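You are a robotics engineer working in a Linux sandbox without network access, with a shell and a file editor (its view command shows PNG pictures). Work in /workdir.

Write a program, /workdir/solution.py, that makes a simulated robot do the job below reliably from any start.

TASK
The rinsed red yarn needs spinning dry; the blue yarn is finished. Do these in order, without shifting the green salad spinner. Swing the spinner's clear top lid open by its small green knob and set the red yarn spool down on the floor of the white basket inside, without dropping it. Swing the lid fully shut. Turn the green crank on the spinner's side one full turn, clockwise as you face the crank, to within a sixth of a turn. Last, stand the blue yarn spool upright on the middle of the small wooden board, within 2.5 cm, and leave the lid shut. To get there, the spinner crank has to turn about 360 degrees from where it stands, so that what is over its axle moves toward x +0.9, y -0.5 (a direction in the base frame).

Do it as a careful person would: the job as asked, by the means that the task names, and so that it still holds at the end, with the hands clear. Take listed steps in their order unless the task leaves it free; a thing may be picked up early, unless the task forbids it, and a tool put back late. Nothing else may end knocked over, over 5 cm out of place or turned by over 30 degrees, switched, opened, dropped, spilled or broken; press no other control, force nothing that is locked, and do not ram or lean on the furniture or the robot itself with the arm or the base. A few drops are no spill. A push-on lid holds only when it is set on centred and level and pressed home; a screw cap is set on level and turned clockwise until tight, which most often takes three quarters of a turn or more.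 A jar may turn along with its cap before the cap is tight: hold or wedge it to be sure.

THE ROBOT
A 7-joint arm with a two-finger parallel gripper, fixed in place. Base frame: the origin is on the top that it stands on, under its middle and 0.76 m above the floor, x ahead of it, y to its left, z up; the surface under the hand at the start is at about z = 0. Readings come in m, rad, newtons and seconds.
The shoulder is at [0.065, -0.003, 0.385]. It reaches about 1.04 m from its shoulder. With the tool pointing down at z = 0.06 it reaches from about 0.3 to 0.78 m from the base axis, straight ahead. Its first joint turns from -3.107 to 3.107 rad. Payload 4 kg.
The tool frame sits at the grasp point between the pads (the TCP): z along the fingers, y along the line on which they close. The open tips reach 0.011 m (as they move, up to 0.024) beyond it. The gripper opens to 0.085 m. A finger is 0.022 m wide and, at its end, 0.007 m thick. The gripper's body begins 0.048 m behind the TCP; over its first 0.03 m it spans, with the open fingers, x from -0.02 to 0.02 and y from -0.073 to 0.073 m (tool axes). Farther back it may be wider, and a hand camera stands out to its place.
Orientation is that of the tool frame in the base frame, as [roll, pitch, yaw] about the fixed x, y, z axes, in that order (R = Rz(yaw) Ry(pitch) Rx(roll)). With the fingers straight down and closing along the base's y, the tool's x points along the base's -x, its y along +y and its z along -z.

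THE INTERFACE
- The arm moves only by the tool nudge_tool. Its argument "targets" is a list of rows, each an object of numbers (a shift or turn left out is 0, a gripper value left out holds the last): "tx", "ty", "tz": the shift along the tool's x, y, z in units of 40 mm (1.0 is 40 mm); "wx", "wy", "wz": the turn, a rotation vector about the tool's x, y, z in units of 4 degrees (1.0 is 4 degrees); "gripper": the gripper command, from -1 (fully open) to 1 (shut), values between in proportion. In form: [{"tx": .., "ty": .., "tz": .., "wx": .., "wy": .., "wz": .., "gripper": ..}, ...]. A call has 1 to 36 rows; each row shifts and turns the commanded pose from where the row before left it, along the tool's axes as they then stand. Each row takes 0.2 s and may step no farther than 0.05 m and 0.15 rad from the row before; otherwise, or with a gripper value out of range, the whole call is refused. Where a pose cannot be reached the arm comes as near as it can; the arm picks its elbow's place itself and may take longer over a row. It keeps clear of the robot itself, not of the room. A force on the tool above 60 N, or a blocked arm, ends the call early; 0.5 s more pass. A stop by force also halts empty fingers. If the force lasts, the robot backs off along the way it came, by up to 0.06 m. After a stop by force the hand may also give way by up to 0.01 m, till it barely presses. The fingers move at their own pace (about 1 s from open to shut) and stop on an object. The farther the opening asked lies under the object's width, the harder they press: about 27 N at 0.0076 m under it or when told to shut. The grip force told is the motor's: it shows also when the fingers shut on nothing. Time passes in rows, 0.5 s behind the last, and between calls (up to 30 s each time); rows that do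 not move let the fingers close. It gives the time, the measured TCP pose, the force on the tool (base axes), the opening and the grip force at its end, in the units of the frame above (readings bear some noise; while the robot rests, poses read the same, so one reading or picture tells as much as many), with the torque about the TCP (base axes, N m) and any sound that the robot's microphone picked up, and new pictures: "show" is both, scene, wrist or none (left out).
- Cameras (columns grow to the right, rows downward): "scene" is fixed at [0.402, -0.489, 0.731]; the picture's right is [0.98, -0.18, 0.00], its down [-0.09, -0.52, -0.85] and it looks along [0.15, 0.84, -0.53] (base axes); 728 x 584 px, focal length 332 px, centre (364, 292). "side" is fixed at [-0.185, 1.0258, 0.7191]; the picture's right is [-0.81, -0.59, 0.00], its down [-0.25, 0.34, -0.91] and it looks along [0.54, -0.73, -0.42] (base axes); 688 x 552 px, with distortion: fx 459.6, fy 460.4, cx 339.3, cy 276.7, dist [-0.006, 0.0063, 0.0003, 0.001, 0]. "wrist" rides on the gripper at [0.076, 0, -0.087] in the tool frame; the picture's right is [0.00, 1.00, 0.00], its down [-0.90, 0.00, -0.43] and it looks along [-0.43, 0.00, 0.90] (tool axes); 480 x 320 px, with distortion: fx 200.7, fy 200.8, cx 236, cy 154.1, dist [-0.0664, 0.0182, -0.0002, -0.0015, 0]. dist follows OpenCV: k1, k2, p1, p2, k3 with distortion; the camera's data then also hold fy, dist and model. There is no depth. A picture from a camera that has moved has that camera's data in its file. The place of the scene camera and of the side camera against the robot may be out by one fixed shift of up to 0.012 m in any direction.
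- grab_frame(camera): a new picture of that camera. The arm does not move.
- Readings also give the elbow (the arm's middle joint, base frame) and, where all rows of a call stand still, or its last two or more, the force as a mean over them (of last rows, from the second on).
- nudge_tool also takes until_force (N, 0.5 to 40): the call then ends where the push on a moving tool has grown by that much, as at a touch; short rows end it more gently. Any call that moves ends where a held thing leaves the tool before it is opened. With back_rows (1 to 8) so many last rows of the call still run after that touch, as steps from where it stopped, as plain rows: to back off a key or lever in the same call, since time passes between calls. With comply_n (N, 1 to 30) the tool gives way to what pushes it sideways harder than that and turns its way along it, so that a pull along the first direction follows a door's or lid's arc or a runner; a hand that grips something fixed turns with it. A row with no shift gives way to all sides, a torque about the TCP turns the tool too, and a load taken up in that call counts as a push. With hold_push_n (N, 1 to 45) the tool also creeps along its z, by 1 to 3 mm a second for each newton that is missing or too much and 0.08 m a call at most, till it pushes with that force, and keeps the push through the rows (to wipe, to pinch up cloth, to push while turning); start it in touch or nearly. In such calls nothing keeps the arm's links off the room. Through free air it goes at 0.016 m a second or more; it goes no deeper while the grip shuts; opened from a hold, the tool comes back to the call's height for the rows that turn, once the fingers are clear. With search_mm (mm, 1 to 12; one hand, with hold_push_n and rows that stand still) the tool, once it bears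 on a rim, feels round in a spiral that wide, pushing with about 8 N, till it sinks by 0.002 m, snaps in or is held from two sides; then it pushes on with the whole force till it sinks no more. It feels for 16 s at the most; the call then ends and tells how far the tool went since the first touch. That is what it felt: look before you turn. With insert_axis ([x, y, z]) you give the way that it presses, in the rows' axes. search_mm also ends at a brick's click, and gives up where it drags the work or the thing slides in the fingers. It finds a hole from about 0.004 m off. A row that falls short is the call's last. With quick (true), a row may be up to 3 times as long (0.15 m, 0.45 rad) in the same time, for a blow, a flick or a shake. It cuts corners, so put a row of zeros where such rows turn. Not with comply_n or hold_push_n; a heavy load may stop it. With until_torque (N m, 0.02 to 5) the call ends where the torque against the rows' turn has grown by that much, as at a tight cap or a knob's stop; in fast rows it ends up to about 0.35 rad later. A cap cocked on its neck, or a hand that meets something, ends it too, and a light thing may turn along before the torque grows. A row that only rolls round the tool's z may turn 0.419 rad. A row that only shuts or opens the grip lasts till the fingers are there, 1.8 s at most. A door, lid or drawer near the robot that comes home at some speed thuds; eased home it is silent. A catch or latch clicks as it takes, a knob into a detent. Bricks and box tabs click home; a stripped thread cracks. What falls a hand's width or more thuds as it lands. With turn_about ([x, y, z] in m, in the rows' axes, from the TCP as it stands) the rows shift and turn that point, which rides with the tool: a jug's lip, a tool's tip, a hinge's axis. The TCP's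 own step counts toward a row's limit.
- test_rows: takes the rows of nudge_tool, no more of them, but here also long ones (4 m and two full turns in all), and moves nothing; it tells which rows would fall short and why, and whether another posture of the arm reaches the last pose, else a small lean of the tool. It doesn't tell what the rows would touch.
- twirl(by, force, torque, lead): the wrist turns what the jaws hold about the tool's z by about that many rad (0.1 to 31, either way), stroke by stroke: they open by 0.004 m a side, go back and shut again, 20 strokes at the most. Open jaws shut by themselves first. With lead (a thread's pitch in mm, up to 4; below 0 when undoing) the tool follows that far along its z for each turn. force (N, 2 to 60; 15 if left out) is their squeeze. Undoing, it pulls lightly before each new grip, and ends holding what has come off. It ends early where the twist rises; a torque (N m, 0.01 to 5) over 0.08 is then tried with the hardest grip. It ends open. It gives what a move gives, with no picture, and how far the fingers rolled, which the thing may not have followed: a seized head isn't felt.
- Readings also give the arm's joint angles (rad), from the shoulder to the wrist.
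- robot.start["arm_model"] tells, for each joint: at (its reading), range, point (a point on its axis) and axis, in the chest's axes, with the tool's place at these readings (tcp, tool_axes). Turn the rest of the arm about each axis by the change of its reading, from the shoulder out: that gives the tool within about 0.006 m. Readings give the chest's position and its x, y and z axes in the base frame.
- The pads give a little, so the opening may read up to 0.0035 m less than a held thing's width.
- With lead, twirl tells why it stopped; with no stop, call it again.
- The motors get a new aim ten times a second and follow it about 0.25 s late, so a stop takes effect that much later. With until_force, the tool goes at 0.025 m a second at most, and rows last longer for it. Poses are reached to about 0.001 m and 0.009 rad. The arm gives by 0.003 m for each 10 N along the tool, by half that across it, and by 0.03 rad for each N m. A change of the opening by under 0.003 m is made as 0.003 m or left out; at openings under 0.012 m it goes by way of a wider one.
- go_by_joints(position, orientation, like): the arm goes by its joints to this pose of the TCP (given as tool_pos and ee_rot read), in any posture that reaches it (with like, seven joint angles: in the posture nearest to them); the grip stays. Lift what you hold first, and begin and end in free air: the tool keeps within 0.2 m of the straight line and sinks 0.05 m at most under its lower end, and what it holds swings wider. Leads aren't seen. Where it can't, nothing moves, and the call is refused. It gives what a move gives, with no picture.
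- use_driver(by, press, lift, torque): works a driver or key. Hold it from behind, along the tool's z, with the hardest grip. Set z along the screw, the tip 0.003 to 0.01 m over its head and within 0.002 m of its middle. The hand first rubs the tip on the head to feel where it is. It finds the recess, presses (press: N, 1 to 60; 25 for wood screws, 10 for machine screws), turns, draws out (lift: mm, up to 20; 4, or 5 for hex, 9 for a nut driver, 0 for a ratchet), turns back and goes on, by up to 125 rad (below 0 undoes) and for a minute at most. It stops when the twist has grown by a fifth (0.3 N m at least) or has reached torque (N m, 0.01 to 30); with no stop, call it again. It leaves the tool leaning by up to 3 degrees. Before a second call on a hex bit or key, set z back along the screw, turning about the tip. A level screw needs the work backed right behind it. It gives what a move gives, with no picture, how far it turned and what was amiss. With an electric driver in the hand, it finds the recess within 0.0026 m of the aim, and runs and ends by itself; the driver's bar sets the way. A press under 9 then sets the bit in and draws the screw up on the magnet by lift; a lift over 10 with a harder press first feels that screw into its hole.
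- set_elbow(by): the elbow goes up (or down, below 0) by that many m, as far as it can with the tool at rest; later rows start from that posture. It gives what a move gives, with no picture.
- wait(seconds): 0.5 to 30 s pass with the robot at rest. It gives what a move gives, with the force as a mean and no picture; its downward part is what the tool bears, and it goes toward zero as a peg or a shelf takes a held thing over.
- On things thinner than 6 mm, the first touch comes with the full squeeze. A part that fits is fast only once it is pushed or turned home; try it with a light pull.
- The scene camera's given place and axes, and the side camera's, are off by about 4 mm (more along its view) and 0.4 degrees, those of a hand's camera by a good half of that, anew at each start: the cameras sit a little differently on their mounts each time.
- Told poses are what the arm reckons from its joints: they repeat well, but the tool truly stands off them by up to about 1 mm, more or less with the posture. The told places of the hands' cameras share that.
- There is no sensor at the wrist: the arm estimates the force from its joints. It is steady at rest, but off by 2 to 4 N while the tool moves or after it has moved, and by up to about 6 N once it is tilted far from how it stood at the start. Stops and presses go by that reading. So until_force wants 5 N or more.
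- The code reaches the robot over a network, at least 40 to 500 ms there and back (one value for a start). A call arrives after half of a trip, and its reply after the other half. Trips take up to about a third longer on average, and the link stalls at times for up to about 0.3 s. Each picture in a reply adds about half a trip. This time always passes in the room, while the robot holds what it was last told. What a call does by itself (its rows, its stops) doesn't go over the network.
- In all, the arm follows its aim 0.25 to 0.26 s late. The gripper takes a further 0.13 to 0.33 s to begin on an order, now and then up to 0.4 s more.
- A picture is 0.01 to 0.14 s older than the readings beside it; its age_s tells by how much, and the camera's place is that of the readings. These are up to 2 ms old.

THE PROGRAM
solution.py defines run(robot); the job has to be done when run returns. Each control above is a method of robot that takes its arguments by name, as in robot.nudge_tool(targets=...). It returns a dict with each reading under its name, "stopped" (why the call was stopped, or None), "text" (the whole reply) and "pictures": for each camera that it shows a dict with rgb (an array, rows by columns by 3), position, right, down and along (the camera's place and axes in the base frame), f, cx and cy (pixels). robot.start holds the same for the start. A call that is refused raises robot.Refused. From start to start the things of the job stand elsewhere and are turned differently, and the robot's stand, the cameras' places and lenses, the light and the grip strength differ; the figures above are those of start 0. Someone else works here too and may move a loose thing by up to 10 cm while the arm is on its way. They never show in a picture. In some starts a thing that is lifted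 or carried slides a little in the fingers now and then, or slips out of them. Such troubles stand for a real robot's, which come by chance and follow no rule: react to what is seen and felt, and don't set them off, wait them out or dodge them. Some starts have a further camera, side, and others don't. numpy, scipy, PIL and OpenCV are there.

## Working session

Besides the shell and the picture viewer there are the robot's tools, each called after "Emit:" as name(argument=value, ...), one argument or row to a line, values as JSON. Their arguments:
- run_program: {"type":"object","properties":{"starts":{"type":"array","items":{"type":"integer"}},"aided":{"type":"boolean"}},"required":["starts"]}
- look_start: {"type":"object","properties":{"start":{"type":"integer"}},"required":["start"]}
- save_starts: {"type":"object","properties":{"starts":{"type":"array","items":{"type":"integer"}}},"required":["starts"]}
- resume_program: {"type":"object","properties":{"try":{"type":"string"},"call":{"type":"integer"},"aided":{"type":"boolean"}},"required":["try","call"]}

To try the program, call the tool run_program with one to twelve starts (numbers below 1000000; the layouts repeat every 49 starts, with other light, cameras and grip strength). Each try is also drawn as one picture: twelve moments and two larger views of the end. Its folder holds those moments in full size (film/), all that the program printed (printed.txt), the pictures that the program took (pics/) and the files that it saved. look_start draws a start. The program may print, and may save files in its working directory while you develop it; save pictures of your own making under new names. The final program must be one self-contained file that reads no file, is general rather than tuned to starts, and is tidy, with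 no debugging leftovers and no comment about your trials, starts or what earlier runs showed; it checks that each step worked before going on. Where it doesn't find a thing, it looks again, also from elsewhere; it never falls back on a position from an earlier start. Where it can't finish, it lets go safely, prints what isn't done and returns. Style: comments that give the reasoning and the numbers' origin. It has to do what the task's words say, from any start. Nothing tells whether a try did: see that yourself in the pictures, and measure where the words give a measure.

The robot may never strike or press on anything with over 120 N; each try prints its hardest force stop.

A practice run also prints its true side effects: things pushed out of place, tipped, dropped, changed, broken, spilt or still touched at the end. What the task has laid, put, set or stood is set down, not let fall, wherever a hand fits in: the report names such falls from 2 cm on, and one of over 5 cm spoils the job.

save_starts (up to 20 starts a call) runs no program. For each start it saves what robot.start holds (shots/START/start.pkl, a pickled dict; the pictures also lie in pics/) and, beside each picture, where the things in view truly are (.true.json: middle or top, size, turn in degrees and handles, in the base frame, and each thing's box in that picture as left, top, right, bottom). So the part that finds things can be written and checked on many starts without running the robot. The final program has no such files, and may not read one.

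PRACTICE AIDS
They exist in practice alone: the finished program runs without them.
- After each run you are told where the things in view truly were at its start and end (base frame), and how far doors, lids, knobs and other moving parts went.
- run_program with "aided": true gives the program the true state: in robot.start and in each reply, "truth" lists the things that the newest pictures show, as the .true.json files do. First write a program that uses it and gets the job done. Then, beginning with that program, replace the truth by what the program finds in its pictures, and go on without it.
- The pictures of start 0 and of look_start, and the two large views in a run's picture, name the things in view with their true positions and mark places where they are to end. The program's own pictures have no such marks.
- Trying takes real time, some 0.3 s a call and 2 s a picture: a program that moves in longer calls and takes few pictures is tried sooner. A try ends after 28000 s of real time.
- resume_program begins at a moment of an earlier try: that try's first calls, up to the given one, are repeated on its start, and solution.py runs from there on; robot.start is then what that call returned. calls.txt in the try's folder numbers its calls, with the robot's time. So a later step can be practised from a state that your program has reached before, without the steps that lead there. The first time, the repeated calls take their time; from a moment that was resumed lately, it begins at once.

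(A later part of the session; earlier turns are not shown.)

```bash
cd /workdir && cat src/p1_head.py src/p2_plan.py
```

```text
"""Salad spinner job: open the lid, load the red spool, shut, crank once, shelve the blue spool.

The things are found by fitting their known shapes to outlines in the pictures.  The spinner
slides under a push of 2 to 4 N, which is less than the arm can feel, so every motion is planned
against a model of the arm and of the table, and each step is checked before the next begins.
Lengths are in m, angles in rad, and poses are 4 x 4 matrices (or arrays of them).
"""
import contextlib
import itertools
from collections import namedtuple

import cv2
import numpy as np
from scipy.ndimage import map_coordinates
from scipy.optimize import least_squares
from scipy.sparse.csgraph import dijkstra
from scipy.spatial.transform import Rotation

X, Y, Z = np.eye(3)
DEG = np.pi / 180
RANDOM = np.random.default_rng(0)       # shared, so that a search that is repeated tries new ways

# The spinner in its own frame: origin on the table under its axis, x towards the crank, y towards
# the hinge.  All sizes of things are those of their outlines in the pictures.
WALL_RADIUS, RIM_HEIGHT, LID_TOP = 0.128, 0.243, 0.250
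BASKET_RADIUS, BASKET_FLOOR = 0.098, 0.119
HINGE = np.array([0.0, 0.1355, 0.244])
KNOB_END, KNOB_RADIUS, KNOB_LENGTH = np.array([0.0, -0.0895, 0.274]), 0.013, 0.024
AXLE = np.array([0.0, 0.0, 0.094])
HANDLE_END, HANDLE_RADIUS, HANDLE_LENGTH = np.array([0.217, 0.0, 0.029]), 0.011, 0.062
SPOOL_RADIUS, SPOOL_HALF, YARN_RADIUS, FLANGE = 0.030, 0.045, 0.027, 0.006
BOARD_HALF, BOARD_TOP = (0.090, 0.055), 0.012
FULL_OPENING = 0.085


class Setback(Exception):
    """An attempt at a step has failed; the message says how."""


class NoRoom(Setback):
    """No way has been found for the arm; it has not moved."""


def need(condition, otherwise):
    if not condition:
        raise Setback(otherwise)


# ----------------------------------------------------------------------------------- geometry

def norm(v):
    return np.sqrt(np.einsum("...i,...i", v, v))


def shift(vector):
    pose = np.zeros(np.shape(vector)[:-1] + (4, 4)) + np.eye(4)
    pose[..., :3, 3] = vector
    return pose


def slide(axis, length):
    return shift(np.multiply.outer(length, axis))


def cross_matrix(axis):
    return np.pad(np.cross(np.eye(3), axis), (0, 1))


def turn(axis, angle):
    cross, angle = cross_matrix(axis), np.asarray(angle, float)[..., None, None]
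    return np.eye(4) + np.sin(angle) * cross + (1 - np.cos(angle)) * (cross @ cross)


# Fingers straight down, closing along y, camera towards -x.
DOWN = turn(Y, np.pi)


def twist(six):
    """The pose given by a shift and a rotation vector."""
    pose = shift(six[..., :3])
    pose[..., :3, :3] = Rotation.from_rotvec(six[..., 3:]).as_matrix()
    return pose


def between(first, second):
    """The shift and rotation vector that lead from one pose to another, in the first's axes."""
    step = np.linalg.inv(first) @ second
    return np.concatenate([origin(step), Rotation.from_matrix(step[..., :3, :3]).as_rotvec()], -1)


def near(first, second, length, angle):
    miss = between(first, second)
    return norm(miss[:3]) < length and norm(miss[3:]) < angle


def line(first, second, count):
    return first @ twist(np.linspace(0, 1, count)[:, None] * between(first, second))


def tool_pose(reply):
    return twist(np.r_[reply["tool_pos"], Rotation.from_euler("xyz", reply["ee_rot"]).as_rotvec()])


def camera_pose(picture):
    pose = shift(picture["position"])
    pose[:3, :3] = np.transpose([picture[axis] for axis in ("right", "down", "along")])
    return pose


def origin(pose):
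    return pose[..., :3, 3]


def place(pose, points):
    return points @ np.swapaxes(pose[..., :3, :3], -1, -2) + origin(pose)[..., None, :]


def local(pose, points):
    return (points - origin(pose)[..., None, :]) @ pose[..., :3, :3]


def swing(pivot, angle):
    """Lid and crank both turn about the spinner's -x: the lid opens, the crank goes clockwise."""
    return shift(pivot) @ turn(-X, angle) @ shift(-pivot)


def knob_pose(angle):
    """Knob and handle have their origin at their free end, and z out along their axis."""
    return swing(HINGE, angle) @ shift(KNOB_END)


def handle_pose(angle):
    return swing(AXLE, angle) @ shift(HANDLE_END) @ turn(Y, 90 * DEG)


def ring(radius, z, count=24):
    angle = np.linspace(0, 2 * np.pi, count, endpoint=False)
    return np.stack([radius * np.cos(angle), radius * np.sin(angle), np.full(count, z)], 1)


def cylinder(radius, bottom, top):
    return np.vstack([ring(radius, bottom), ring(radius, top)])


def box(xs, ys, zs):
    return np.array(list(itertools.product(xs, ys, zs)), float)


def outside(*excess):
    """Signed distance from a box or cylinder, given how far a point exceeds each of its bounds."""
    deepest = np.maximum.reduce(excess)
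    return np.where(deepest < 0, deepest, np.sqrt(sum(np.maximum(e, 0) ** 2 for e in excess)))


def past(value, low, high):
    return abs(value - (low + high) / 2) - (high - low) / 2


def from_box(p, *spans):
    return outside(*(past(p[..., i], *span) for i, span in enumerate(spans)))


def from_cylinder(p, radius, bottom, top):
    return outside(norm(p[..., :2]) - radius, past(p[..., 2], bottom, top))


def search(cost, low, high, count=1500, widest=np.inf):
    """The parameters within bounds with the least cost, and that cost.

    It tries count random samples, then ever closer ones round the best so far, from a tenth of
    each range or of widest on.  Cauchy's steps let single parameters leap while the others stay.
    """
    low, high = np.array(low, float), np.array(high, float)
    samples = RANDOM.uniform(low, high, (count, len(low)))
    kept, costs = np.empty((0, len(low))), np.empty(0)
    for spread in np.geomspace(0.1, 0.004, 11):
        batches = np.array_split(samples, 1 + len(samples) // 1000)
        costs = np.concatenate([costs] + [cost(*batch.T[..., None]) for batch in batches])
        kept = np.vstack([kept, samples])
        order = costs.argsort()[:int(600 * spread)]
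        kept, costs = kept[order], costs[order]
        samples = RANDOM.choice(kept, min(count // 12, 1000))
        steps = spread * np.minimum(high - low, widest) * RANDOM.standard_cauchy(samples.shape)
        samples = (samples + steps).clip(low, high)
    return kept[0], costs[0]
# ------------------------------------------------------------------- model of the arm and table

def finger_tip(opening):
    """How far the tips reach past the TCP: they swing on links 0.0575 long as they close."""
    return 0.011 + np.sqrt(0.0575 ** 2 - (0.037 - (FULL_OPENING - opening) / 2) ** 2) - 0.044


def hand_spheres(opening):
    """Spheres (x, y, z, radius) in the tool frame that cover the hand, as the pictures show it."""
    face, tip = opening / 2, finger_tip(opening)
    inner, outer = np.array([face + 0.007, tip - 0.044]), np.array([face + 0.026, tip - 0.051])
    root, knuckle = np.array([0.013, -0.078]), np.array([0.060, -0.080])
    # The inner link is 0.039 wide and tapers towards the pad; the outer ones are 0.027 wide.
    links = ((0.009, *inner), (0.011, *(inner + root) / 2),
             (0.005, *outer), (0.006, *(outer + knuckle) / 2), (0.006, *knuckle))
    finger = np.array([(x, face + 0.0065, tip - back, 0.0065) for back in (0.006, 0.018, 0.031)
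                       for x in (-0.005, 0.005)]
                      + [(side * x, y, z, 0.009) for x, y, z in links for side in (-1, 1)])
    body = ([(0, y, -0.068, 0.020) for y in (-0.01, 0.01)]                      # palm
            + [(0, y, -0.090, 0.021) for y in (-0.025, 0.025)]
            + [(x, 0, -0.115, 0.015) for x in (-0.025, 0.025)]
            + [(0, 0, z, 0.043) for z in (-0.14, -0.175, -0.21)]                # wrist
            + [(-0.046, 0, z, 0.019) for z in (-0.096, -0.118)]                 # box on the back
            + [(0.085, 0, -0.104, 0.025), (0.052, 0, -0.122, 0.012)]            # camera, stalk
            + [(0.070, y, -0.163, 0.023) for y in (-0.028, 0, 0.028)])          # sensor housing
    return np.vstack([finger, finger * [1, -1, 1, 1], body])


class Arm:
    """The arm's kinematics, and how its controller shares a motion among the seven joints."""

    # The limits lie inside the real ones, and keep off the stretched elbow and the straight wrist,
    # where joints race.
    LOW = np.array([-2.6, -1.2, -2.4, 0.17, -2.85, 0.15, -2.92])
    HIGH = np.array([2.6, 2.1, 2.4, 2.48, 2.85, 2.0, 2.92])
    # At each bending joint the two links lie side by side.  Spheres that cover them, as the
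    # pictures show: the joint, mm on along the arm, mm aside along the joint's axis, the radius.
    LINKS = np.array([
        (1, -1, 35, 55), (1, 0, -35, 55), (1, 50, -38, 48), (1, 100, -25, 48), (1, 155, -8, 50),
        (1, 210, 0, 50), (3, -155, -8, 50), (3, -100, -25, 48), (3, -50, -38, 48), (3, -1, -35, 55),
        (3, 0, 35, 55), (3, 55, 38, 44), (3, 105, 25, 42), (3, 155, 8, 42), (3, 205, 0, 42),
        (5, -55, -12, 42), (5, -1, -20, 45), (5, 0, 20, 45), (5, 55, 12, 42)])
    LEVER = np.array([0.7, 0.7, 0.3, 0.5, 0.25, 0.35, 0.12])       # m that the hand goes per rad

    def __init__(self, start):
        model = start["arm_model"]
        self.at, self.tool = np.array(model["at"]), tool_pose(start)
        self.stops = np.transpose(model["range"])
        self.points = np.array(model["point"]) + start["chest position"]
        self.axes = np.array(model["axis"]) / norm(model["axis"])[:, None]
        crosses = [cross_matrix(axis) for axis in self.axes]
        self.twists = shift(self.points) @ crosses @ shift(-self.points)
        self.shoulder = np.array([*self.points[0, :2], self.points[1, 2]])
        self.lengths = norm(np.diff([*self.points[1::2], origin(self.tool)], axis=0))
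        joint, (along, aside, self.radii) = self.LINKS[:, 0], self.LINKS[:, 1:].T / 1000
        self.link = joint - (along < 0)
        # The rolling joints' axes lie along the links, and point back to the base.
        self.centres = (self.points[joint] + aside[:, None] * self.axes[joint]
                        - along[:, None] * self.axes[np.where(along < 0, joint - 1, joint + 1)])

    def moves(self, q):
        """How each link has moved from where it was at the start."""
        angle, twists = (q - self.at)[..., None, None], self.twists
        moves = np.eye(4) + np.sin(angle) * twists + (1 - np.cos(angle)) * (twists @ twists)
        for joint in range(1, 7):
            moves[..., joint, :, :] = moves[..., joint - 1, :, :] @ moves[..., joint, :, :]
        return moves

    def pose(self, q):
        return self.moves(q)[..., 6, :, :] @ self.tool

    def spheres(self, q, opening):
        """Spheres (x, y, z, radius) that cover the links and the hand."""
        moves, hand = self.moves(q), hand_spheres(opening)
        links = place(moves[..., self.link, :, :], self.centres[:, None])[..., 0, :]
        points = np.concatenate([links, place(moves[..., 6, :, :] @ self.tool, hand[:, :3])], -2)
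        radii = np.r_[self.radii, hand[:, 3]]
        return np.concatenate([points, radii[:, None] + 0 * points[..., :1]], -1)

    def from_mount(self, points):
        """Distances from the robot's fixed parts, placed from the shoulder as the pictures show."""
        p = points - self.shoulder
        return {"plate": from_box(p, (-0.15, 0.06), (-0.135, 0.215), (-0.307, -0.285)),
                "mast": np.minimum(from_cylinder(p - [-0.11, 0.165, 0], 0.025, -0.3, 0.5),
                                   from_box(p, (-0.11, -0.02), (0.105, 0.225), (0.44, 0.535))),
                "column": from_cylinder(p, 0.07, -0.4, 0.07)}

    def step(self, q, goal):
        """Like the controller, goes towards the goal by the least motion of the joints."""
        moves = self.moves(q)
        tool = moves[..., 6, :, :] @ self.tool
        axes = (moves[..., :3, :3] @ self.axes[..., None])[..., 0]
        arms = origin(tool)[..., None, :] - place(moves, self.points[:, None])[..., 0, :]
        rates = np.concatenate([np.cross(axes, arms), axes], -1)
        askew = np.cross(tool[..., :3, :3], goal[..., :3, :3], axis=-2).sum(-1) / 2
        miss = np.concatenate([origin(goal) - origin(tool), askew], -1)
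        damped = np.swapaxes(rates, -1, -2) @ rates + 1e-5 * np.eye(6)
        return q + np.clip((rates @ np.linalg.solve(damped, miss[..., None]))[..., 0], -0.6, 0.6)

    def follow(self, q, poses):
        """The postures through which rows along these poses (... x steps x 4 x 4) lead."""
        way = []
        for goal in np.moveaxis(poses, -3, 0):
            q = self.step(self.step(q, goal), goal)
            # Out of reach, the elbow's angle goes on below zero, so that the search can find back.
            way.append(q - np.eye(7)[3] * self.overreach(goal)[..., None])
        return np.stack(way, -2)

    def wrist(self, pose):
        return origin(pose) - self.lengths[2] * pose[..., :3, 2] - self.shoulder

    def overreach(self, pose):
        return (norm(self.wrist(pose)) > self.lengths[:2].sum()) * 4 * norm(self.wrist(pose))

    def posture(self, pose, q3):
        """Joint angles for tool poses, with the elbow swung aside by joint 3.

        The closed form leaves out the links' small sideways offsets; follow makes up for them.
        """
        (upper, fore, _), wrist = self.lengths, self.wrist(pose)
        stretch = (norm(wrist) ** 2 - upper ** 2 - fore ** 2) / (2 * upper * fore)
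        q4 = np.arccos(np.clip(stretch, -1, np.cos(self.LOW[3])))
        out, radius = fore * np.sin(q4), norm(wrist[..., :2])
        aside = np.arcsin(np.clip(out * np.sin(q3) / radius, -1, 1))
        q1 = np.arctan2(wrist[..., 1], wrist[..., 0]) + aside
        q2 = (np.arctan2(radius * np.cos(aside), wrist[..., 2])
              - np.arctan2(out * np.cos(q3), upper + fore * np.cos(q4)))
        rest = turn(Y, -q4) @ turn(Z, q3) @ turn(Y, -q2) @ turn(Z, -q1) @ pose
        q5 = -np.arctan2(rest[..., 1, 2], rest[..., 0, 2])
        q6 = np.arccos(np.clip(rest[..., 2, 2], -1, 1))
        q7 = np.arctan2(rest[..., 2, 1], rest[..., 2, 0])
        q = np.stack([q1, q2, q3 + 0 * q1, q4, q5, q6, q7], -1)
        return self.follow(q, pose[..., None, :, :])[..., 0, :]


BLOCKED = 100.0
UPRIGHT = np.array([0, 0, 0, 0.3, 0, 0.3, 0])       # just short of straight at elbow and wrist


def tightness(room):
    """Sums what it costs to have this much room: ever more as it runs out, and then BLOCKED."""
    return np.where(room > 0, -np.log1p(-0.998 / np.exp(abs(room))), BLOCKED * (1 - room)).sum(-1)


def best(cost, what, *bounds):
    """The cheapest free way; where a search finds only a tight one or none, it tries harder."""
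    found = []
    for count, enough in ((1500, 4), (7500, 8), (40000, BLOCKED)):
        found.append(search(cost, *zip(*bounds), count))
        choice, total = min(found, key=lambda result: result[1])
        if total < enough:
            return choice
    raise NoRoom(f"the arm has no room to {what}")


class World:
    """What is known to stand on the table, and what it costs the arm to come near it."""

    def __init__(self, arm):
        self.arm = arm
        self.things = {}            # poses of "spinner", "red spool", "blue spool" and "board"
        self.lid = self.crank = 0.0
        self.held = None            # the pose in the hand of a spool that is being carried

    @property
    def spinner(self):
        return self.things["spinner"]

    @property
    def table(self):
        return origin(self.spinner)[2]

    def layout(self):
        """Points that mark where the things are, the lid included."""
        marks = {name: origin(pose) for name, pose in self.things.items()}
        return {**marks, "lid": origin(self.spinner @ knob_pose(self.lid))}

    def differs(self, layout):
        """Whether anything has moved by more than the pictures' noise could explain."""
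        return any(norm(point - layout.get(name, np.inf)) > 0.015
                   for name, point in self.layout().items())

    def resting(self, name, x, y, yaw, lying):
        """Poses of a thing at rest at these places; a spool may be in the basket or on a board."""
        points = np.stack([x, y, self.table + 0 * x], -1)
        if "spool" in name:
            on_board = self.distances(points + 0.005 * Z, self.lid, self.crank).get("board", 1) < 0
            in_basket = norm(points - origin(self.spinner)) < BASKET_RADIUS
            points[..., 2] += (np.where(in_basket, BASKET_FLOOR, BOARD_TOP * on_board)
                               + np.where(lying, SPOOL_RADIUS, SPOOL_HALF))
        return shift(points) @ turn(Z, yaw) @ turn(Y, lying * 90 * DEG)

    def settled(self, name, pose):
        """The pose at rest that is nearest to the given one."""
        lying = abs(pose[2:3, 2]) < 0.7
        heading = pose[:, 2 if lying[0] else 0]
        return self.resting(name, *pose[:2, 3:], np.arctan2(heading[1], heading[0]), lying)[0]

    def distances(self, points, lid, crank):
        """Signed distances of points (N x M x 3) from each thing and each part of the spinner."""
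        found = {}
        for name, pose in self.things.items():
            p = local(pose, points)
            if name == "board":
                found[name] = from_box(p, *((-h, h) for h in BOARD_HALF), (0, BOARD_TOP))
            elif name != "spinner":
                found[name] = from_cylinder(p, SPOOL_RADIUS, -SPOOL_HALF, SPOOL_HALF)
            else:
                on_lid, on_handle = local(swing(HINGE, lid), p), local(handle_pose(crank), p)
                found.update(
                    table=p[..., 2],
                    bowl=np.maximum(from_cylinder(p, WALL_RADIUS, 0, RIM_HEIGHT),
                                    -from_cylinder(p, BASKET_RADIUS, BASKET_FLOOR, 1)),
                    mat=from_box(p, (-0.135, 0.135), (-0.135, 0.135), (0, 0.012)),
                    hinge=from_box(p, (-0.03, 0.03), (0.12, 0.141), (0.2, LID_TOP)),
                    gear=from_box(p, (0.11, 0.141), (-0.025, 0.025), (0.072, 0.114)),
                    lid=from_cylinder(on_lid, WALL_RADIUS, RIM_HEIGHT, LID_TOP),
                    knob=from_cylinder(on_lid - KNOB_END, KNOB_RADIUS, -KNOB_LENGTH, 0),
                    crank=from_box(on_handle, (-0.077, 0.01), (-0.012, 0.012), (-0.077, -0.063)),
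                    handle=from_cylinder(on_handle, HANDLE_RADIUS, -HANDLE_LENGTH, 0))
        return found

    def gaps(self, q, lid, crank, held, opening=FULL_OPENING, skip=None):
        """The room that each thing leaves to the links, and to the hand with what it holds."""
        spheres = self.arm.spheres(q, opening)
        if held is not None:
            rims = np.vstack([ring(SPOOL_RADIUS - 0.006, z, 8) for z in (-0.039, 0, 0.039)])
            rims = np.insert(place(self.arm.pose(q) @ held, rims), 3, 0.007, -1)
            spheres = np.concatenate([spheres, rims], 1)
        points, radii, links = spheres[..., :3], spheres[0, :, 3], len(Arm.LINKS)
        found = {**self.distances(points, lid, crank), **self.arm.from_mount(points)}
        found.pop(skip, None)
        found["column"][:, :links] = 1          # the links grow out of it
        room = np.stack(list(found.values()), 1) - radii
        return room[..., :links].min(-1), room[..., links:].min(-1)

    def cost(self, q, berth=0.007, limits=(Arm.LOW, Arm.HIGH), lid=None, crank=None, held=None,
             **state):
        """Cost of postures (ways x steps x 7); it rises within berth of things and near limits."""
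        cost = tightness(np.minimum(q - limits[0], limits[1] - q) / 0.1)
        # Only ways within the limits are worth the test for collisions; the others rank behind.
        good = np.broadcast_to((cost < BLOCKED).all(-1, keepdims=True), cost.shape)
        if good.any():
            lid = np.broadcast_to(self.lid if lid is None else lid, cost.shape)[good]
            crank = np.broadcast_to(self.crank if crank is None else crank, cost.shape)[good]
            if held is not None:
                held = np.broadcast_to(held, cost.shape + (4, 4))[good]
            links, hand = self.gaps(q[good], lid, crank, held, **state)
            # The real elbow may be 0.02 from the model's, so the links keep farther off.
            cost[good] += tightness(hand / berth) + 3 * tightness(links / (berth + 0.007))
        return np.where(good, cost, cost + 5 * BLOCKED)

    def way_cost(self, q, *legs):
        """Cost of ways from the postures q along legs, each given as (poses, state of things)."""
        total = 0
        for poses, state in legs:
            way = self.arm.follow(q, poses)
            cost, q = self.cost(way, **state), way[:, -1]
            # With the upper arm upright and joint 3 square, the elbow may pass on either side.
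            cost += tightness((np.hypot(np.sin(way[..., 1:2]), np.cos(way[..., 2:3])) - 0.25) / 0.1)
            flips = (abs(np.diff(way, axis=1)) > 0.9).any((1, 2))
            total += (cost.max(1) + cost.mean(1)) / 2 + BLOCKED * (flips | (cost.max(1) > BLOCKED))
        return total

    def roadmap(self, start, goal, opening):
        """Postures from one to another, with straight legs between that give things a wide berth.

        They are picked among random ones.  Only the legs that lie on the shortest way so far are
        tested, until that way consists of tested legs alone.
        """
        def cost(q):
            return self.cost(q[:, None], 0.03, held=self.held, opening=opening)

        # The arm may have come to rest in touch with something, and has to be let out of that.
        limit, lever = BLOCKED + cost(start[None]).max(), self.arm.LEVER
        for count in (100, 300, 600):
            along = np.clip(RANDOM.uniform(-0.5, 1.5, (count, 1)), 0, 1)
            nodes = RANDOM.normal(start + along * (goal - start),
                                  RANDOM.uniform(0.02, 0.25, (count, 1)) / lever.clip(0.4))
            nodes = np.vstack([start, goal, nodes[cost(nodes)[:, 0].argsort()[:count // 3]]])
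            lengths, nearness = norm((nodes[:, None] - nodes) * lever), cost(nodes).clip(0, 3)
            weights, tested = (lengths + 0.05) * (1 + nearness + nearness.T), set()
            while True:
                total, before = dijkstra(weights, indices=1, return_predecessors=True)
                if np.isinf(total[0]):
                    break
                path = [0]
                while path[-1] != 1:
                    path.append(before[path[-1]])
                untested = set(zip(path, path[1:])) - tested
                if not untested:
                    return nodes[path]
                for i, j in untested:
                    leg = cost(np.linspace(nodes[i], nodes[j], 3 + int(lengths[i, j] / 0.015)))
                    factor = 1 + 3 * leg.mean() if leg.max() < limit else np.inf
                    weights[i, j] = weights[j, i] = (lengths[i, j] + 0.05) * factor
                    tested.update([(i, j), (j, i)])
        raise NoRoom("there is no free way for the arm")

    def unfolding(self, start, opening):
        """Postures that lead the arm clear of what is near, then upright, then round to the front.

        Upright, the wrist can be bent over to its other side, and the arm passes above the mast.
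        """
        def corners(*offsets):
            clear = start + np.pad(np.hstack(offsets), ((0, 0), (0, 3)))
            upright = np.where(np.arange(7) % 2, UPRIGHT, clear)
            return np.stack([start + 0 * clear, clear, upright, UPRIGHT + 0 * clear], 1)

        def cost(*offsets):
            # The first few steps are left out, as the arm may begin in touch with something.
            q = corners(*offsets)
            way = np.hstack([np.linspace(q[:, i], q[:, i + 1], 12, axis=1) for i in range(3)])
            steps = self.cost(way[:, 3:], 0.03, self.arm.stops, held=self.held, opening=opening)
            return steps.max(1) + norm(np.hstack(offsets))

        return corners(*best(cost, "stand upright", *[(-0.5, 0.5)] * 4)[:, None, None])[0]

    def route(self, start, goal, opening):
        """Postures from one to another; a twisted or hemmed-in arm goes by way of standing up."""
        if np.all((start > Arm.LOW - 0.15) & (start < Arm.HIGH + 0.15)):
            with contextlib.suppress(NoRoom):
                return self.roadmap(start, goal, opening)
        rising = self.unfolding(start, opening)
        return np.vstack([rising[:-1], self.roadmap(rising[-1], goal, opening)])
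```

```bash
cd /workdir && cat src/p3_ways.py src/p4_hand.py src/p5_eyes.py
```

```text
# ------------------------------------------------------------------------------ ways of the hand

# The lid falls back from under 81 degrees, and has its stop at 95.
LID_STAYS, LID_GOALS = 80 * DEG, (84 * DEG, 92 * DEG)
# How far back the fingers begin and end their way to knob or handle, and to a spool.
PART_BACK, SPOOL_BACK = 0.04, 0.10
HOVER = 0.025                   # from this height a spool is lowered gently, straight down
ANY_ANGLE, ELBOW_SWING = (-np.pi, np.pi), (-1.5, 1.5)
# What is free in setting a spool down: elbow, slant, roll, and shares of the lean and the leeway.
PUT_CHOICES = ELBOW_SWING, (0, 1), ANY_ANGLE, (-1, 1), (-1, 1), (-1, 1)

# What the hand swings things by.  The fingers pass over it with 12 or 7 mm to spare on each side.
Lever = namedtuple("Lever", "name moves pose width passing")
KNOB = Lever("knob", "lid", knob_pose, 2 * KNOB_RADIUS, 0.050)
HANDLE = Lever("handle", "crank", handle_pose, 2 * HANDLE_RADIUS, 0.036)

# A plan begins in the posture q.  way() gives the tool's poses from there on as things stand when
# it is called, so that they follow the latest pictures.  outcome is the angle to which a lever is
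# swung, or the pose in the hand of a spool that is picked up.
Plan = namedtuple("Plan", "q way outcome")


class Stand:
    """Where a spool is to stand: a point, the leeway about it, and how high the way in starts."""

    def __init__(self, point, leeway, lift):
        self.point, self.leeway, self.lift = point, leeway, lift

    def pose(self, held, roll, lean, dx, dy):
        """The tool's pose as the spool touches down; cubed, most samples of the lean are small.

        A spool topples from 34 degrees on; let go at 14 degrees or less, it settles upright.
        """
        lean = 14 * DEG * lean ** 3
        height = SPOOL_HALF * np.cos(lean) + SPOOL_RADIUS * abs(np.sin(lean))
        middle = self.point + np.stack([self.leeway * dx, self.leeway * dy, height], -1)
        return shift(middle) @ turn(Z, roll) @ turn(Y, lean) @ np.linalg.inv(held)


def grasp(roll, tilt, height, depth):
    """The tool on a cylinder along z: rolled about it and tilted about the closing line.

    The point at height on the cylinder's axis lies between the pads, depth past the TCP.
    """
    return slide(Z, height) @ turn(Z, roll) @ DOWN @ turn(Y, tilt) @ slide(Z, -depth)


def back(pose, length):
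    return pose @ slide(Z, -np.asarray(length))


def above(pose, height):
    return slide(Z, height) @ pose


def descent(pose, lift, slant, count):
    """The way down to just over a pose; slanting along the fingers, it needs less reach."""
    heights = np.linspace(lift, HOVER, count)
    aside = slant * (heights - HOVER)
    return above(back(pose, aside), heights + aside * pose[..., 2, 2])


class Planner:
    """Chooses grips and viewpoints for an arm that is now in a given posture."""

    def __init__(self, world, now):
        self.world, self.arm, self.now = world, world.arm, now

    def begin(self, poses, q3):
        """Postures for a column of poses, and the cost of going there and of the elbow's swing."""
        q = self.arm.posture(poses, q3)[:, 0]
        return q, 0.3 * norm((q - self.now) * self.arm.LEVER) + 0.3 * q3[:, 0] ** 2

    def plan(self, way, q3, outcome=None):
        return Plan(self.arm.posture(way()[0], q3), way, outcome)

    def stroke(self, lever, holds, goal):
        """Tool poses and angles that swing a lever to the goal, held at evenly spaced holds."""
        now = getattr(self.world, lever.moves)
        angles = now + (goal - now) * np.linspace(0, 1, holds.shape[-3])
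        return self.world.spinner @ lever.pose(angles) @ holds, angles

    def stroke_cost(self, lever, holds, goal, q3):
        """Cost of reaching a lever, swinging it, and withdrawing from it."""
        (poses, angles), steps = self.stroke(lever, holds, goal), np.linspace(0, PART_BACK, 3)
        q, cost = self.begin(back(poses[:, :1], PART_BACK), q3)
        passing = {"opening": lever.passing, "skip": lever.name}
        return cost + self.world.way_cost(
            q, (back(poses[:, :1], steps[::-1]), passing),
            (poses, {"opening": lever.width, "skip": lever.name, lever.moves: angles}),
            (back(poses[:, -1:], steps), {**passing, lever.moves: angles[:, -1:]}))

    def stroke_plan(self, lever, holds, goal, q3):
        def way():
            poses, _ = self.stroke(lever, holds, goal)
            return [back(poses[0], PART_BACK), *poses]

        return self.plan(way, q3, goal)

    def lid(self, opening_it):
        """Plans to swing the lid open or shut by its knob.

        The arm cannot always follow the lid through a quarter turn, so the knob may pivot between
        the pads; that loads the spinner and is kept small.  A lid that opens away from the robot
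        hides its knob: the fingers then reach round its edge, and only their corners take hold.
        """
        def holds(roll, tilt, pivot, scant, count):
            # Cubed, most samples pivot little.  The pivot is nil with the lid open.
            tilts = tilt + pivot ** 3 * np.linspace(opening_it, not opening_it, count)
            # The full grip covers 0.017 of the knob and keeps the pads off the lid at any tilt;
            # the scantest covers 0.007.  Both pivot about the middle of what they cover.
            return (grasp(roll, tilts, 0.0025 * scant - 0.006, 0.013 + 0.004 * scant)
                    @ slide(X, 0.0075 * scant * np.sin(tilt)))

        def cost(q3, goal, roll, tilt, pivot, scant):
            liking = (1.5 * abs(pivot ** 3) + 3 * scant + 20 * (goals[1] - goal)
                      + 0.2 * (tilt ** 2 + (tilt + pivot ** 3) ** 2))
            way = holds(roll, tilt, pivot, scant, 8)
            return liking[:, 0] + self.stroke_cost(KNOB, way, goal, q3)

        goals = LID_GOALS if opening_it else (0, 0)
        q3, goal, *hold = best(cost, "swing the lid", ELBOW_SWING, goals, ANY_ANGLE, (-1.8, 1.8),
                               (-1.2, 1.2), (0, 1))
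        return self.stroke_plan(KNOB, holds(*hold, 30), goal, q3)

    def steadying(self, home, end):
        """The small motion of the spinner (as from between) that the next stroke should allow.

        It takes back what the spinner has crept from its home.  Only where the robot's own plate
        is in the way of the handle does the spinner yield, as little as will do, until it is past.
        """
        handle = np.vstack([ring(HANDLE_RADIUS, z, 8) for z in np.linspace(-HANDLE_LENGTH, 0, 6)])
        path = place(handle_pose(np.linspace(self.world.crank, end, 40)), handle).reshape(-1, 3)

        def moved(x, y, yaw):
            return home @ slide(X, x) @ slide(Y, y) @ turn(Z, yaw)

        def lack(pose):
            return np.maximum(0, 0.004 - self.arm.from_mount(place(pose, path))["plate"].min(-1))

        def cost(x, y, yaw):
            return norm(np.hstack([x, y, 0.06 * yaw])) + 10 * lack(moved(x, y, yaw)[:, 0])

        bounds = np.array([0.025, 0.025, 0.2])
        aim = moved(*search(cost, -bounds, bounds, 600)[0]) if lack(home) else home
        motion = between(self.world.spinner, aim)
        # Under 0.003 at the handle is the pictures' noise; over 0.012 is too much for one stroke.
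        travel = norm(origin(twist(motion) @ shift(HANDLE_END)) - HANDLE_END)
        return motion * (travel > 0.003) * 0.012 / max(travel, 0.012)

    def crank(self, home, end):
        """Plans one stroke of the crank towards the end angle.

        The handle does not spin on its pin, so the hand turns with it and then takes a new grip.
        """
        def holds(goal, roll, tilt, height, count):
            along = np.linspace(0, 1, count)
            handle = handle_pose(now + (goal - now) * along)
            return (np.linalg.inv(handle) @ twist(along[:, None] * motion) @ handle
                    @ grasp(roll, tilt, height, 0.015))

        def cost(q3, goal, roll, tilt, height):
            # Each halving of the stroke costs the same, as it doubles the number of grips.
            liking = (2 * np.log2((farthest - now) / (goal - now))
                      + 0.4 * ((height + 0.02) / 0.015) ** 2)
            way = holds(goal, roll, tilt, height, 5)
            return liking[:, 0] + self.stroke_cost(HANDLE, way, goal, q3)

        # Strokes of up to 60 degrees let the pictures catch an error before it drags the spinner.
        now, motion = self.world.crank, self.steadying(home, end)
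        nearest, farthest = np.minimum(end, now + np.array([4, 60]) * DEG)
        q3, goal, *hold = best(cost, "turn the crank", ELBOW_SWING, (nearest, farthest), ANY_ANGLE,
                               (-2.4, 2.4), (-0.03, 0.003))
        return self.stroke_plan(HANDLE, holds(goal, *hold, 16), goal, q3)

    def put_cost(self, name, stand, held, q3, slant, roll, lean, dx, dy):
        pose = stand.pose(held, roll, lean, dx, dy)
        way = descent(pose, stand.lift, slant, 6)
        q, cost = self.begin(way[:, :1], q3)
        liking = 0.4 * (dx ** 2 + dy ** 2 + slant ** 2) + 2 * abs(lean) ** 3
        return cost + liking[:, 0] + self.world.way_cost(
            q, (way, {"opening": 2 * SPOOL_RADIUS, "held": held, "skip": name}),
            (back(pose, np.linspace(0, SPOOL_BACK, 4)), {"skip": name}))

    def pick(self, name, stand):
        """Plans to take a spool, in a hold in which it can also be set upright on its stand."""
        def hold(flip, roll, tilt, height):
            # Either end of a spool that lies on its side may become its top.
            spool = self.world.things[name] @ turn(X, np.pi * (flip > 0)) @ turn(Z, roll)
            tool = grasp(0, tilt, height, 0.003)
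            return spool @ tool, np.linalg.inv(tool)

        def cost(q3, flip, roll, tilt, height, *put):
            pose, held = hold(flip, roll, tilt, height)
            q, total = self.begin(back(pose, SPOOL_BACK), q3)
            total += self.world.way_cost(
                q, (back(pose, np.linspace(SPOOL_BACK, 0, 4)), {"skip": name}),
                (above(pose, np.array([0.04, 0.08])), {"skip": name}))
            liking = 1.2 * tilt ** 2 + ((height - 0.025) / 0.012) ** 2
            return total + liking[:, 0] + self.put_cost(name, stand, held, *put)

        lying = abs(self.world.things[name][2, 2]) < 0.5
        q3, *choice = best(cost, f"carry the {name}", ELBOW_SWING, (-1, lying), ANY_ANGLE,
                           (-1.3, 1.3), (0.012, 0.032), *PUT_CHOICES)
        return self.plan(lambda: back(hold(*choice[:4])[0], [SPOOL_BACK, 0]), q3,
                         hold(*choice[:4])[1])

    def put(self, name, stand):
        """Plans to set the carried spool down; stand() tells where the stand is at the time."""
        def way():
            pose = stand().pose(self.world.held, *choice)
            return [*descent(pose, stand().lift, slant, 2), pose]

        q3, slant, *choice = best(lambda *put: self.put_cost(name, stand(), self.world.held, *put),
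                                  f"set the {name} down", *PUT_CHOICES)
        return self.plan(way, q3)

    def look(self, mount, target, distance, best_slant, earlier):
        """A pose from which the wrist camera sees the target, unlike the earlier poses."""
        # The fingers fill the lower part of the picture, and a held spool its middle too.
        held = self.world.held
        above_centre = (12 if held is None else 25) * DEG

        def tool(azimuth, slant, roll, reach):
            camera = (shift(target) @ turn(Z, azimuth) @ turn(Y, slant) @ turn(Z, roll) @ DOWN
                      @ slide(Z, -reach) @ turn(X, -above_centre))
            return camera @ np.linalg.inv(mount)

        def cost(q3, azimuth, slant, roll, reach):
            pose = tool(azimuth, slant, roll, reach)
            q, total = self.begin(pose, q3)
            camera = (pose @ mount)[:, 0]
            sight = target + np.linspace(0.1, 1, 12)[:, None] * (origin(camera) - target)[:, None]
            bowl = self.world.distances(sight, self.world.lid, self.world.crank)["bowl"].min(1)
            liking = ((reach - distance) / 0.08) ** 2 + ((slant - best_slant) / 0.3) ** 2
            for other in earlier:
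                # Another place gives depth, and another lean shows how the camera sits.
                apart = norm(origin(camera) - origin(other @ mount)) / distance
                lean = norm(pose[:, 0, 2, :3] - other[2, :3])
                total += 4 * np.exp(-apart ** 2 / 0.8) + 2 * np.exp(-lean ** 2 / 0.5)
            return (total + (liking + self.world.cost(q[:, None], 0.03, held=held))[:, 0]
                    + 3 * np.exp(-np.maximum(bowl, -0.02) / 0.02))

        q3, *choice = best(cost, "look", ELBOW_SWING, ANY_ANGLE, (0, 1.2), ANY_ANGLE,
                           (distance - 0.05, distance + 0.25))
        return tool(*choice), self.arm.posture(tool(*choice), q3)
# ---------------------------------------------------------------------------- moving the robot

class Hand:
    """The robot's controls in terms of tool poses."""

    ROW_UNITS = np.array([0.04] * 3 + [4 * DEG] * 3)
    ROW_KEYS = ("tx", "ty", "tz", "wx", "wy", "wz")

    def __init__(self, robot):
        self.robot = robot
        self.take(robot.start)

    def take(self, reply):
        self.reply, self.opening = reply, reply["opening"]
        self.pose, self.q = tool_pose(reply), np.array(reply["joint angles"])

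    def arrived(self, goal):
        return not self.reply["stopped"] and near(self.pose, goal, 0.012, 0.08)

    def follow(self, poses, step, start=None, **options):
        """Goes through the poses in rows of at most step m; tells whether it got to their end.

        Rows count from the robot's last aim.  In free air that is the measured pose; where a grip
        may have bent the arm, it has to be given as start.
        """
        way = [self.pose if start is None else start]
        for pose in poses:
            six = between(way[-1], pose)
            count = max(norm(six[:3]) / step, norm(six[3:]) / min(7 * step, 0.14))
            way.extend(line(way[-1], pose, 2 + int(count))[1:])
        rows = between(np.array(way[:-1]), np.array(way[1:])) / self.ROW_UNITS
        rows = [dict(zip(self.ROW_KEYS, row)) for row in rows.tolist()]
        for first in range(0, len(rows), 36):
            self.take(self.robot.nudge_tool(targets=rows[first:first + 36], **options))
            if not self.arrived(way[min(first + 36, len(rows))]):
                return False
        return True

    def grip(self, opening):
        if abs(opening - self.opening) > 0.002:
            command = float(np.clip(1 - 2 * opening / FULL_OPENING, -1, 1))
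            self.take(self.robot.nudge_tool(targets=[{"gripper": command}]))

    def holds(self, width, slack=0.0035):
        """The pads give by up to 0.0035; on nothing the fingers go on to the opening asked."""
        return width - slack < self.opening < width + 0.003

    def go(self, arm, postures, goal):
        """Goes straight in joint space through the postures, to end at the goal pose.

        Unlike rows, this decides where the elbow goes.  In pieces of 0.6 rad the tool strays
        too little from a straight line for the robot to take another way.
        """
        way = np.vstack([np.linspace(a, b, 2 + int(abs(b - a)[:6].max() / 0.6))[1:]
                         for a, b in zip(postures, postures[1:])])
        for q, pose in zip(way, [*arm.pose(way[:-1]), goal]):
            angles = Rotation.from_matrix(pose[:3, :3]).as_euler("xyz")
            try:
                self.take(self.robot.go_by_joints(position=origin(pose).tolist(),
                                                  orientation=angles.tolist(), like=q.tolist()))
            except self.robot.Refused:
                # Rows along the same way get through where the robot's own planning gives up.
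                self.follow([*arm.pose(np.linspace(self.q, q, 10)[1:-1]), pose], 0.02)
            if not self.arrived(pose):
                return False
        return True

    def pictures(self, *cameras):
        return {name: self.robot.grab_frame(camera=name)["pictures"][name] for name in cameras}
# --------------------------------------------------------------------------------------- seeing

# Each colour's hue, and how far off it a pixel no longer counts, in degrees.  The table and the
# basket are nearly grey: their chroma stays under FAINT (of 255), that of the things is above.
HUES = {"green": (102, 45), "wood": (34, 24), "red": (358, 20), "blue": (218, 24)}
FAINT = 18.0
# What a pixel shows that shows no part: the background, the arm, or it lies off the picture.
BACKGROUND, ARM, NOWHERE = -1, -2, -3


def sample(image, pixels, order):
    return map_coordinates(image, [pixels[..., 1], pixels[..., 0]], order=order, cval=NOWHERE)


def shape(name, pose, lid, crank):
    """The convex parts of a thing, each with its colour and its corners in the base frame."""
    if name == "board":
        corner = 0.012
        middles = box(*((corner - half, half - corner) for half in BOARD_HALF), (0, BOARD_TOP))
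        parts = {"board": ("wood", pose, (middles[:, None] + ring(corner, 0, 8)).reshape(-1, 3))}
    elif name == "spinner":
        parts = {
            "bowl": ("green", pose, np.vstack([ring(0.109, 0.0145), ring(0.1264, 0.106)])),
            "wall": ("white", pose, cylinder(WALL_RADIUS, 0.106, RIM_HEIGHT)),
            "hinge": ("green", pose, box((-0.03, 0.03), (0.127, 0.141), (0.201, 0.249))),
            "gear": ("green", pose, box((0.12, 0.14), (-0.024, 0.024), (0.072, 0.112))),
            "knob": ("green", pose @ knob_pose(lid), cylinder(KNOB_RADIUS, -KNOB_LENGTH, 0)),
            "handle": ("green", pose @ handle_pose(crank),
                       cylinder(HANDLE_RADIUS, -HANDLE_LENGTH, 0))}
    else:
        flange = cylinder(SPOOL_RADIUS, SPOOL_HALF - FLANGE, SPOOL_HALF)
        yarn = cylinder(YARN_RADIUS, FLANGE - SPOOL_HALF, SPOOL_HALF - FLANGE)
        parts = {"top": ("wood", pose, flange), "foot": ("wood", pose, -flange),
                 "yarn": (name.split()[0], pose, yarn)}
    return {part: (colour, place(at, corners)) for part, (colour, at, corners) in parts.items()}


class View:
    """A picture with its camera, and the spheres of the arm as it stood."""

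    BALL = box(*[(-1, 0.001, 1)] * 3) / norm(box(*[(-1, 0.001, 1)] * 3))[:, None]
    COMPASS = ring(1, 0, 8)[:, :2].T

    def __init__(self, camera, picture, spheres):
        self.camera, self.picture = camera, picture
        self.told = self.pose = camera_pose(picture)
        self.arm = spheres[:, None, :3] + spheres[:, None, 3:] * self.BALL
        rgb = cv2.GaussianBlur(picture["rgb"].astype(np.float32), (0, 0), 0.6)
        hue, chroma = cv2.cvtColor(rgb, cv2.COLOR_RGB2HSV)[..., 0], np.ptp(rgb, axis=2)
        self.strength = {
            colour: chroma * np.clip(2 - 2 * abs((hue - own + 180) % 360 - 180) / width, 0, 1)
            for colour, (own, width) in HUES.items()}
        # The table's darkest channel stays under 60, and the basket is twice as bright or more.
        self.strength["white"] = FAINT * (rgb.min(2) / 60).clip(0, 2)
        # Where even the darkest channel is nearly full, no colour has room to show.
        self.glare = np.float32(rgb.min(2) > 255 - 2 * FAINT)

    def project(self, points):
        picture, p = self.picture, local(self.pose, points)
        x, y = np.moveaxis(p[..., :2] / np.maximum(p[..., 2:], 0.005), -1, 0).clip(-5, 5)
        k1, k2, p1, p2, k3 = picture.get("dist", np.zeros(5))
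        r2 = np.minimum(x * x + y * y, 4)           # the lens model holds only near the picture
        scale = 1 + r2 * (k1 + r2 * (k2 + r2 * k3)) + 2 * (p1 * y + p2 * x)
        fx, fy = picture["f"], picture.get("fy", picture["f"])
        return np.stack([picture["cx"] + fx * (x * scale + p2 * r2),
                         picture["cy"] + fy * (y * scale + p1 * r2)], -1)

    def shows(self, colour, pixels):
        """From 0 to 1, how surely these pixels have the colour."""
        return np.clip(sample(self.strength[colour], pixels, 0) / FAINT - 1, 0, 1)

    def contrast(self, colour, corners):
        """The share of a part's outline that has the colour inside and not outside."""
        pixels = self.project(corners)
        rim = np.take_along_axis(pixels, (pixels @ self.COMPASS).argmax(-2)[..., None], -2)
        middle = rim.mean(-2, keepdims=True)
        rim = np.concatenate([rim, (rim + np.roll(rim, 1, -2)) / 2], -2) - middle
        # Big parts are probed 0.018 from their outline, small ones by a third of their size.
        step = min(0.3, 0.018 / norm(corners - corners.mean(-2, keepdims=True)).max()) * rim
        return (self.shows(colour, middle + rim - step)
                * (1 - self.shows(colour, middle + rim + step))).mean(-1)

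    def paint(self, parts):
        """The number of the part that each pixel should show."""
        canvas = np.full(self.picture["rgb"].shape[:2], BACKGROUND, np.float32)
        bodies = [*enumerate(corners for _, corners in parts), *((ARM, ball) for ball in self.arm)]
        for number, corners in sorted(bodies, key=lambda b: -norm(b[1] - origin(self.pose)).max()):
            if local(self.pose, corners)[:, 2].min() > 0.005:
                hull = cv2.convexHull(self.project(corners).round().astype(np.int32))
                cv2.fillConvexPoly(canvas, hull, number)
        return canvas

    def veiled(self, points, spinner, lid):
        """Which points are seen through the lid or the basket's wall; both may wash out colours."""
        def crossing(pose):
            p = local(pose @ slide(Z, RIM_HEIGHT), np.vstack([origin(self.pose), points]))
            share = p[0, 2] / (p[0, 2] - p[1:, 2:])
            return np.where(p[0, 2] * p[1:, 2] < 0, norm(p[0] + share * (p[1:] - p[0])), np.inf)

        in_basket = from_cylinder(local(spinner, points), BASKET_RADIUS, 0, RIM_HEIGHT) < 0
        return ((crossing(spinner @ swing(HINGE, lid)) < WALL_RADIUS)
                | in_basket & (crossing(spinner) > BASKET_RADIUS))

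    def edges(self, parts, count, reach, spinner, lid):
        """For each of the first parts, the edges within reach (pixels) of its free outline.

        Gives the outline's points as weights of the corners, their normals, where along each the
        edge lies, and how many points of the outline should have been seen.
        """
        canvas, found = self.paint(parts), []
        for number, (colour, corners) in enumerate(parts[:count]):
            pixels = self.project(corners)
            hull = cv2.convexHull(pixels.astype(np.float32), returnPoints=False)[:, 0]
            sides = pixels[np.roll(hull, -1)] - pixels[hull]
            ends = np.cumsum(norm(sides) + 1e-6)
            along = np.linspace(0, ends[-1], int(np.clip(ends[-1] / 3, 12, 80)), endpoint=False)
            k = np.searchsorted(ends, along)
            left = ((ends[k] - along) / (norm(sides[k]) + 1e-6))[:, None]
            own = np.eye(len(corners))
            weights = left * own[hull[k]] + (1 - left) * own[np.roll(hull, -1)[k]]
            normals = sides[k, ::-1] * [1, -1] / (norm(sides[k])[:, None] + 1e-6)
            outline = self.project(weights @ corners)

            def across(image, offsets, order):
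                return sample(image, outline[:, None] + offsets[:, None] * normals[:, None], order)

            inner, outer = across(canvas, np.array([-2, 3]), 0).T
            alike = [n for n, (other, _) in enumerate(parts) if other == colour]
            free = (inner == number) & ~np.isin(outer, alike + [ARM, NOWHERE]) & (colour in HUES)
            offsets = np.arange(-reach - 2, reach + 2.1, 0.5)
            f = across(self.strength.get(colour, canvas), offsets, 1)
            # The steepest fall of the colour, placed between the samples by a parabola.
            fall = f[:, 2:-6] + f[:, 3:-5] - f[:, 5:-3] - f[:, 6:-2]
            row, peak = np.arange(len(f)), fall[:, 1:-1].argmax(1) + 1
            before, top, after = (fall[row, peak + i] for i in (-1, 0, 1))
            shifted = (after - before) / np.maximum(4 * top - 2 * before - 2 * after, 1e-6)
            good = (free & (top >= np.maximum(before, after)) & (f.min(1) >= 0)
                    & (f[row, peak] > FAINT) & (f[row, peak + 8] < 0.5 * f[row, peak]))
            at = (outline * normals).sum(1) + offsets[4] + 0.5 * (peak + shifted)
            glaring = across(self.glare, np.array([-2]), 0)[:, 0] > 0
            due = good | free & ~glaring & ~self.veiled(weights @ corners, spinner, lid)
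            found.append((weights[good], normals[good], at[good], due.sum()))
        return found
```

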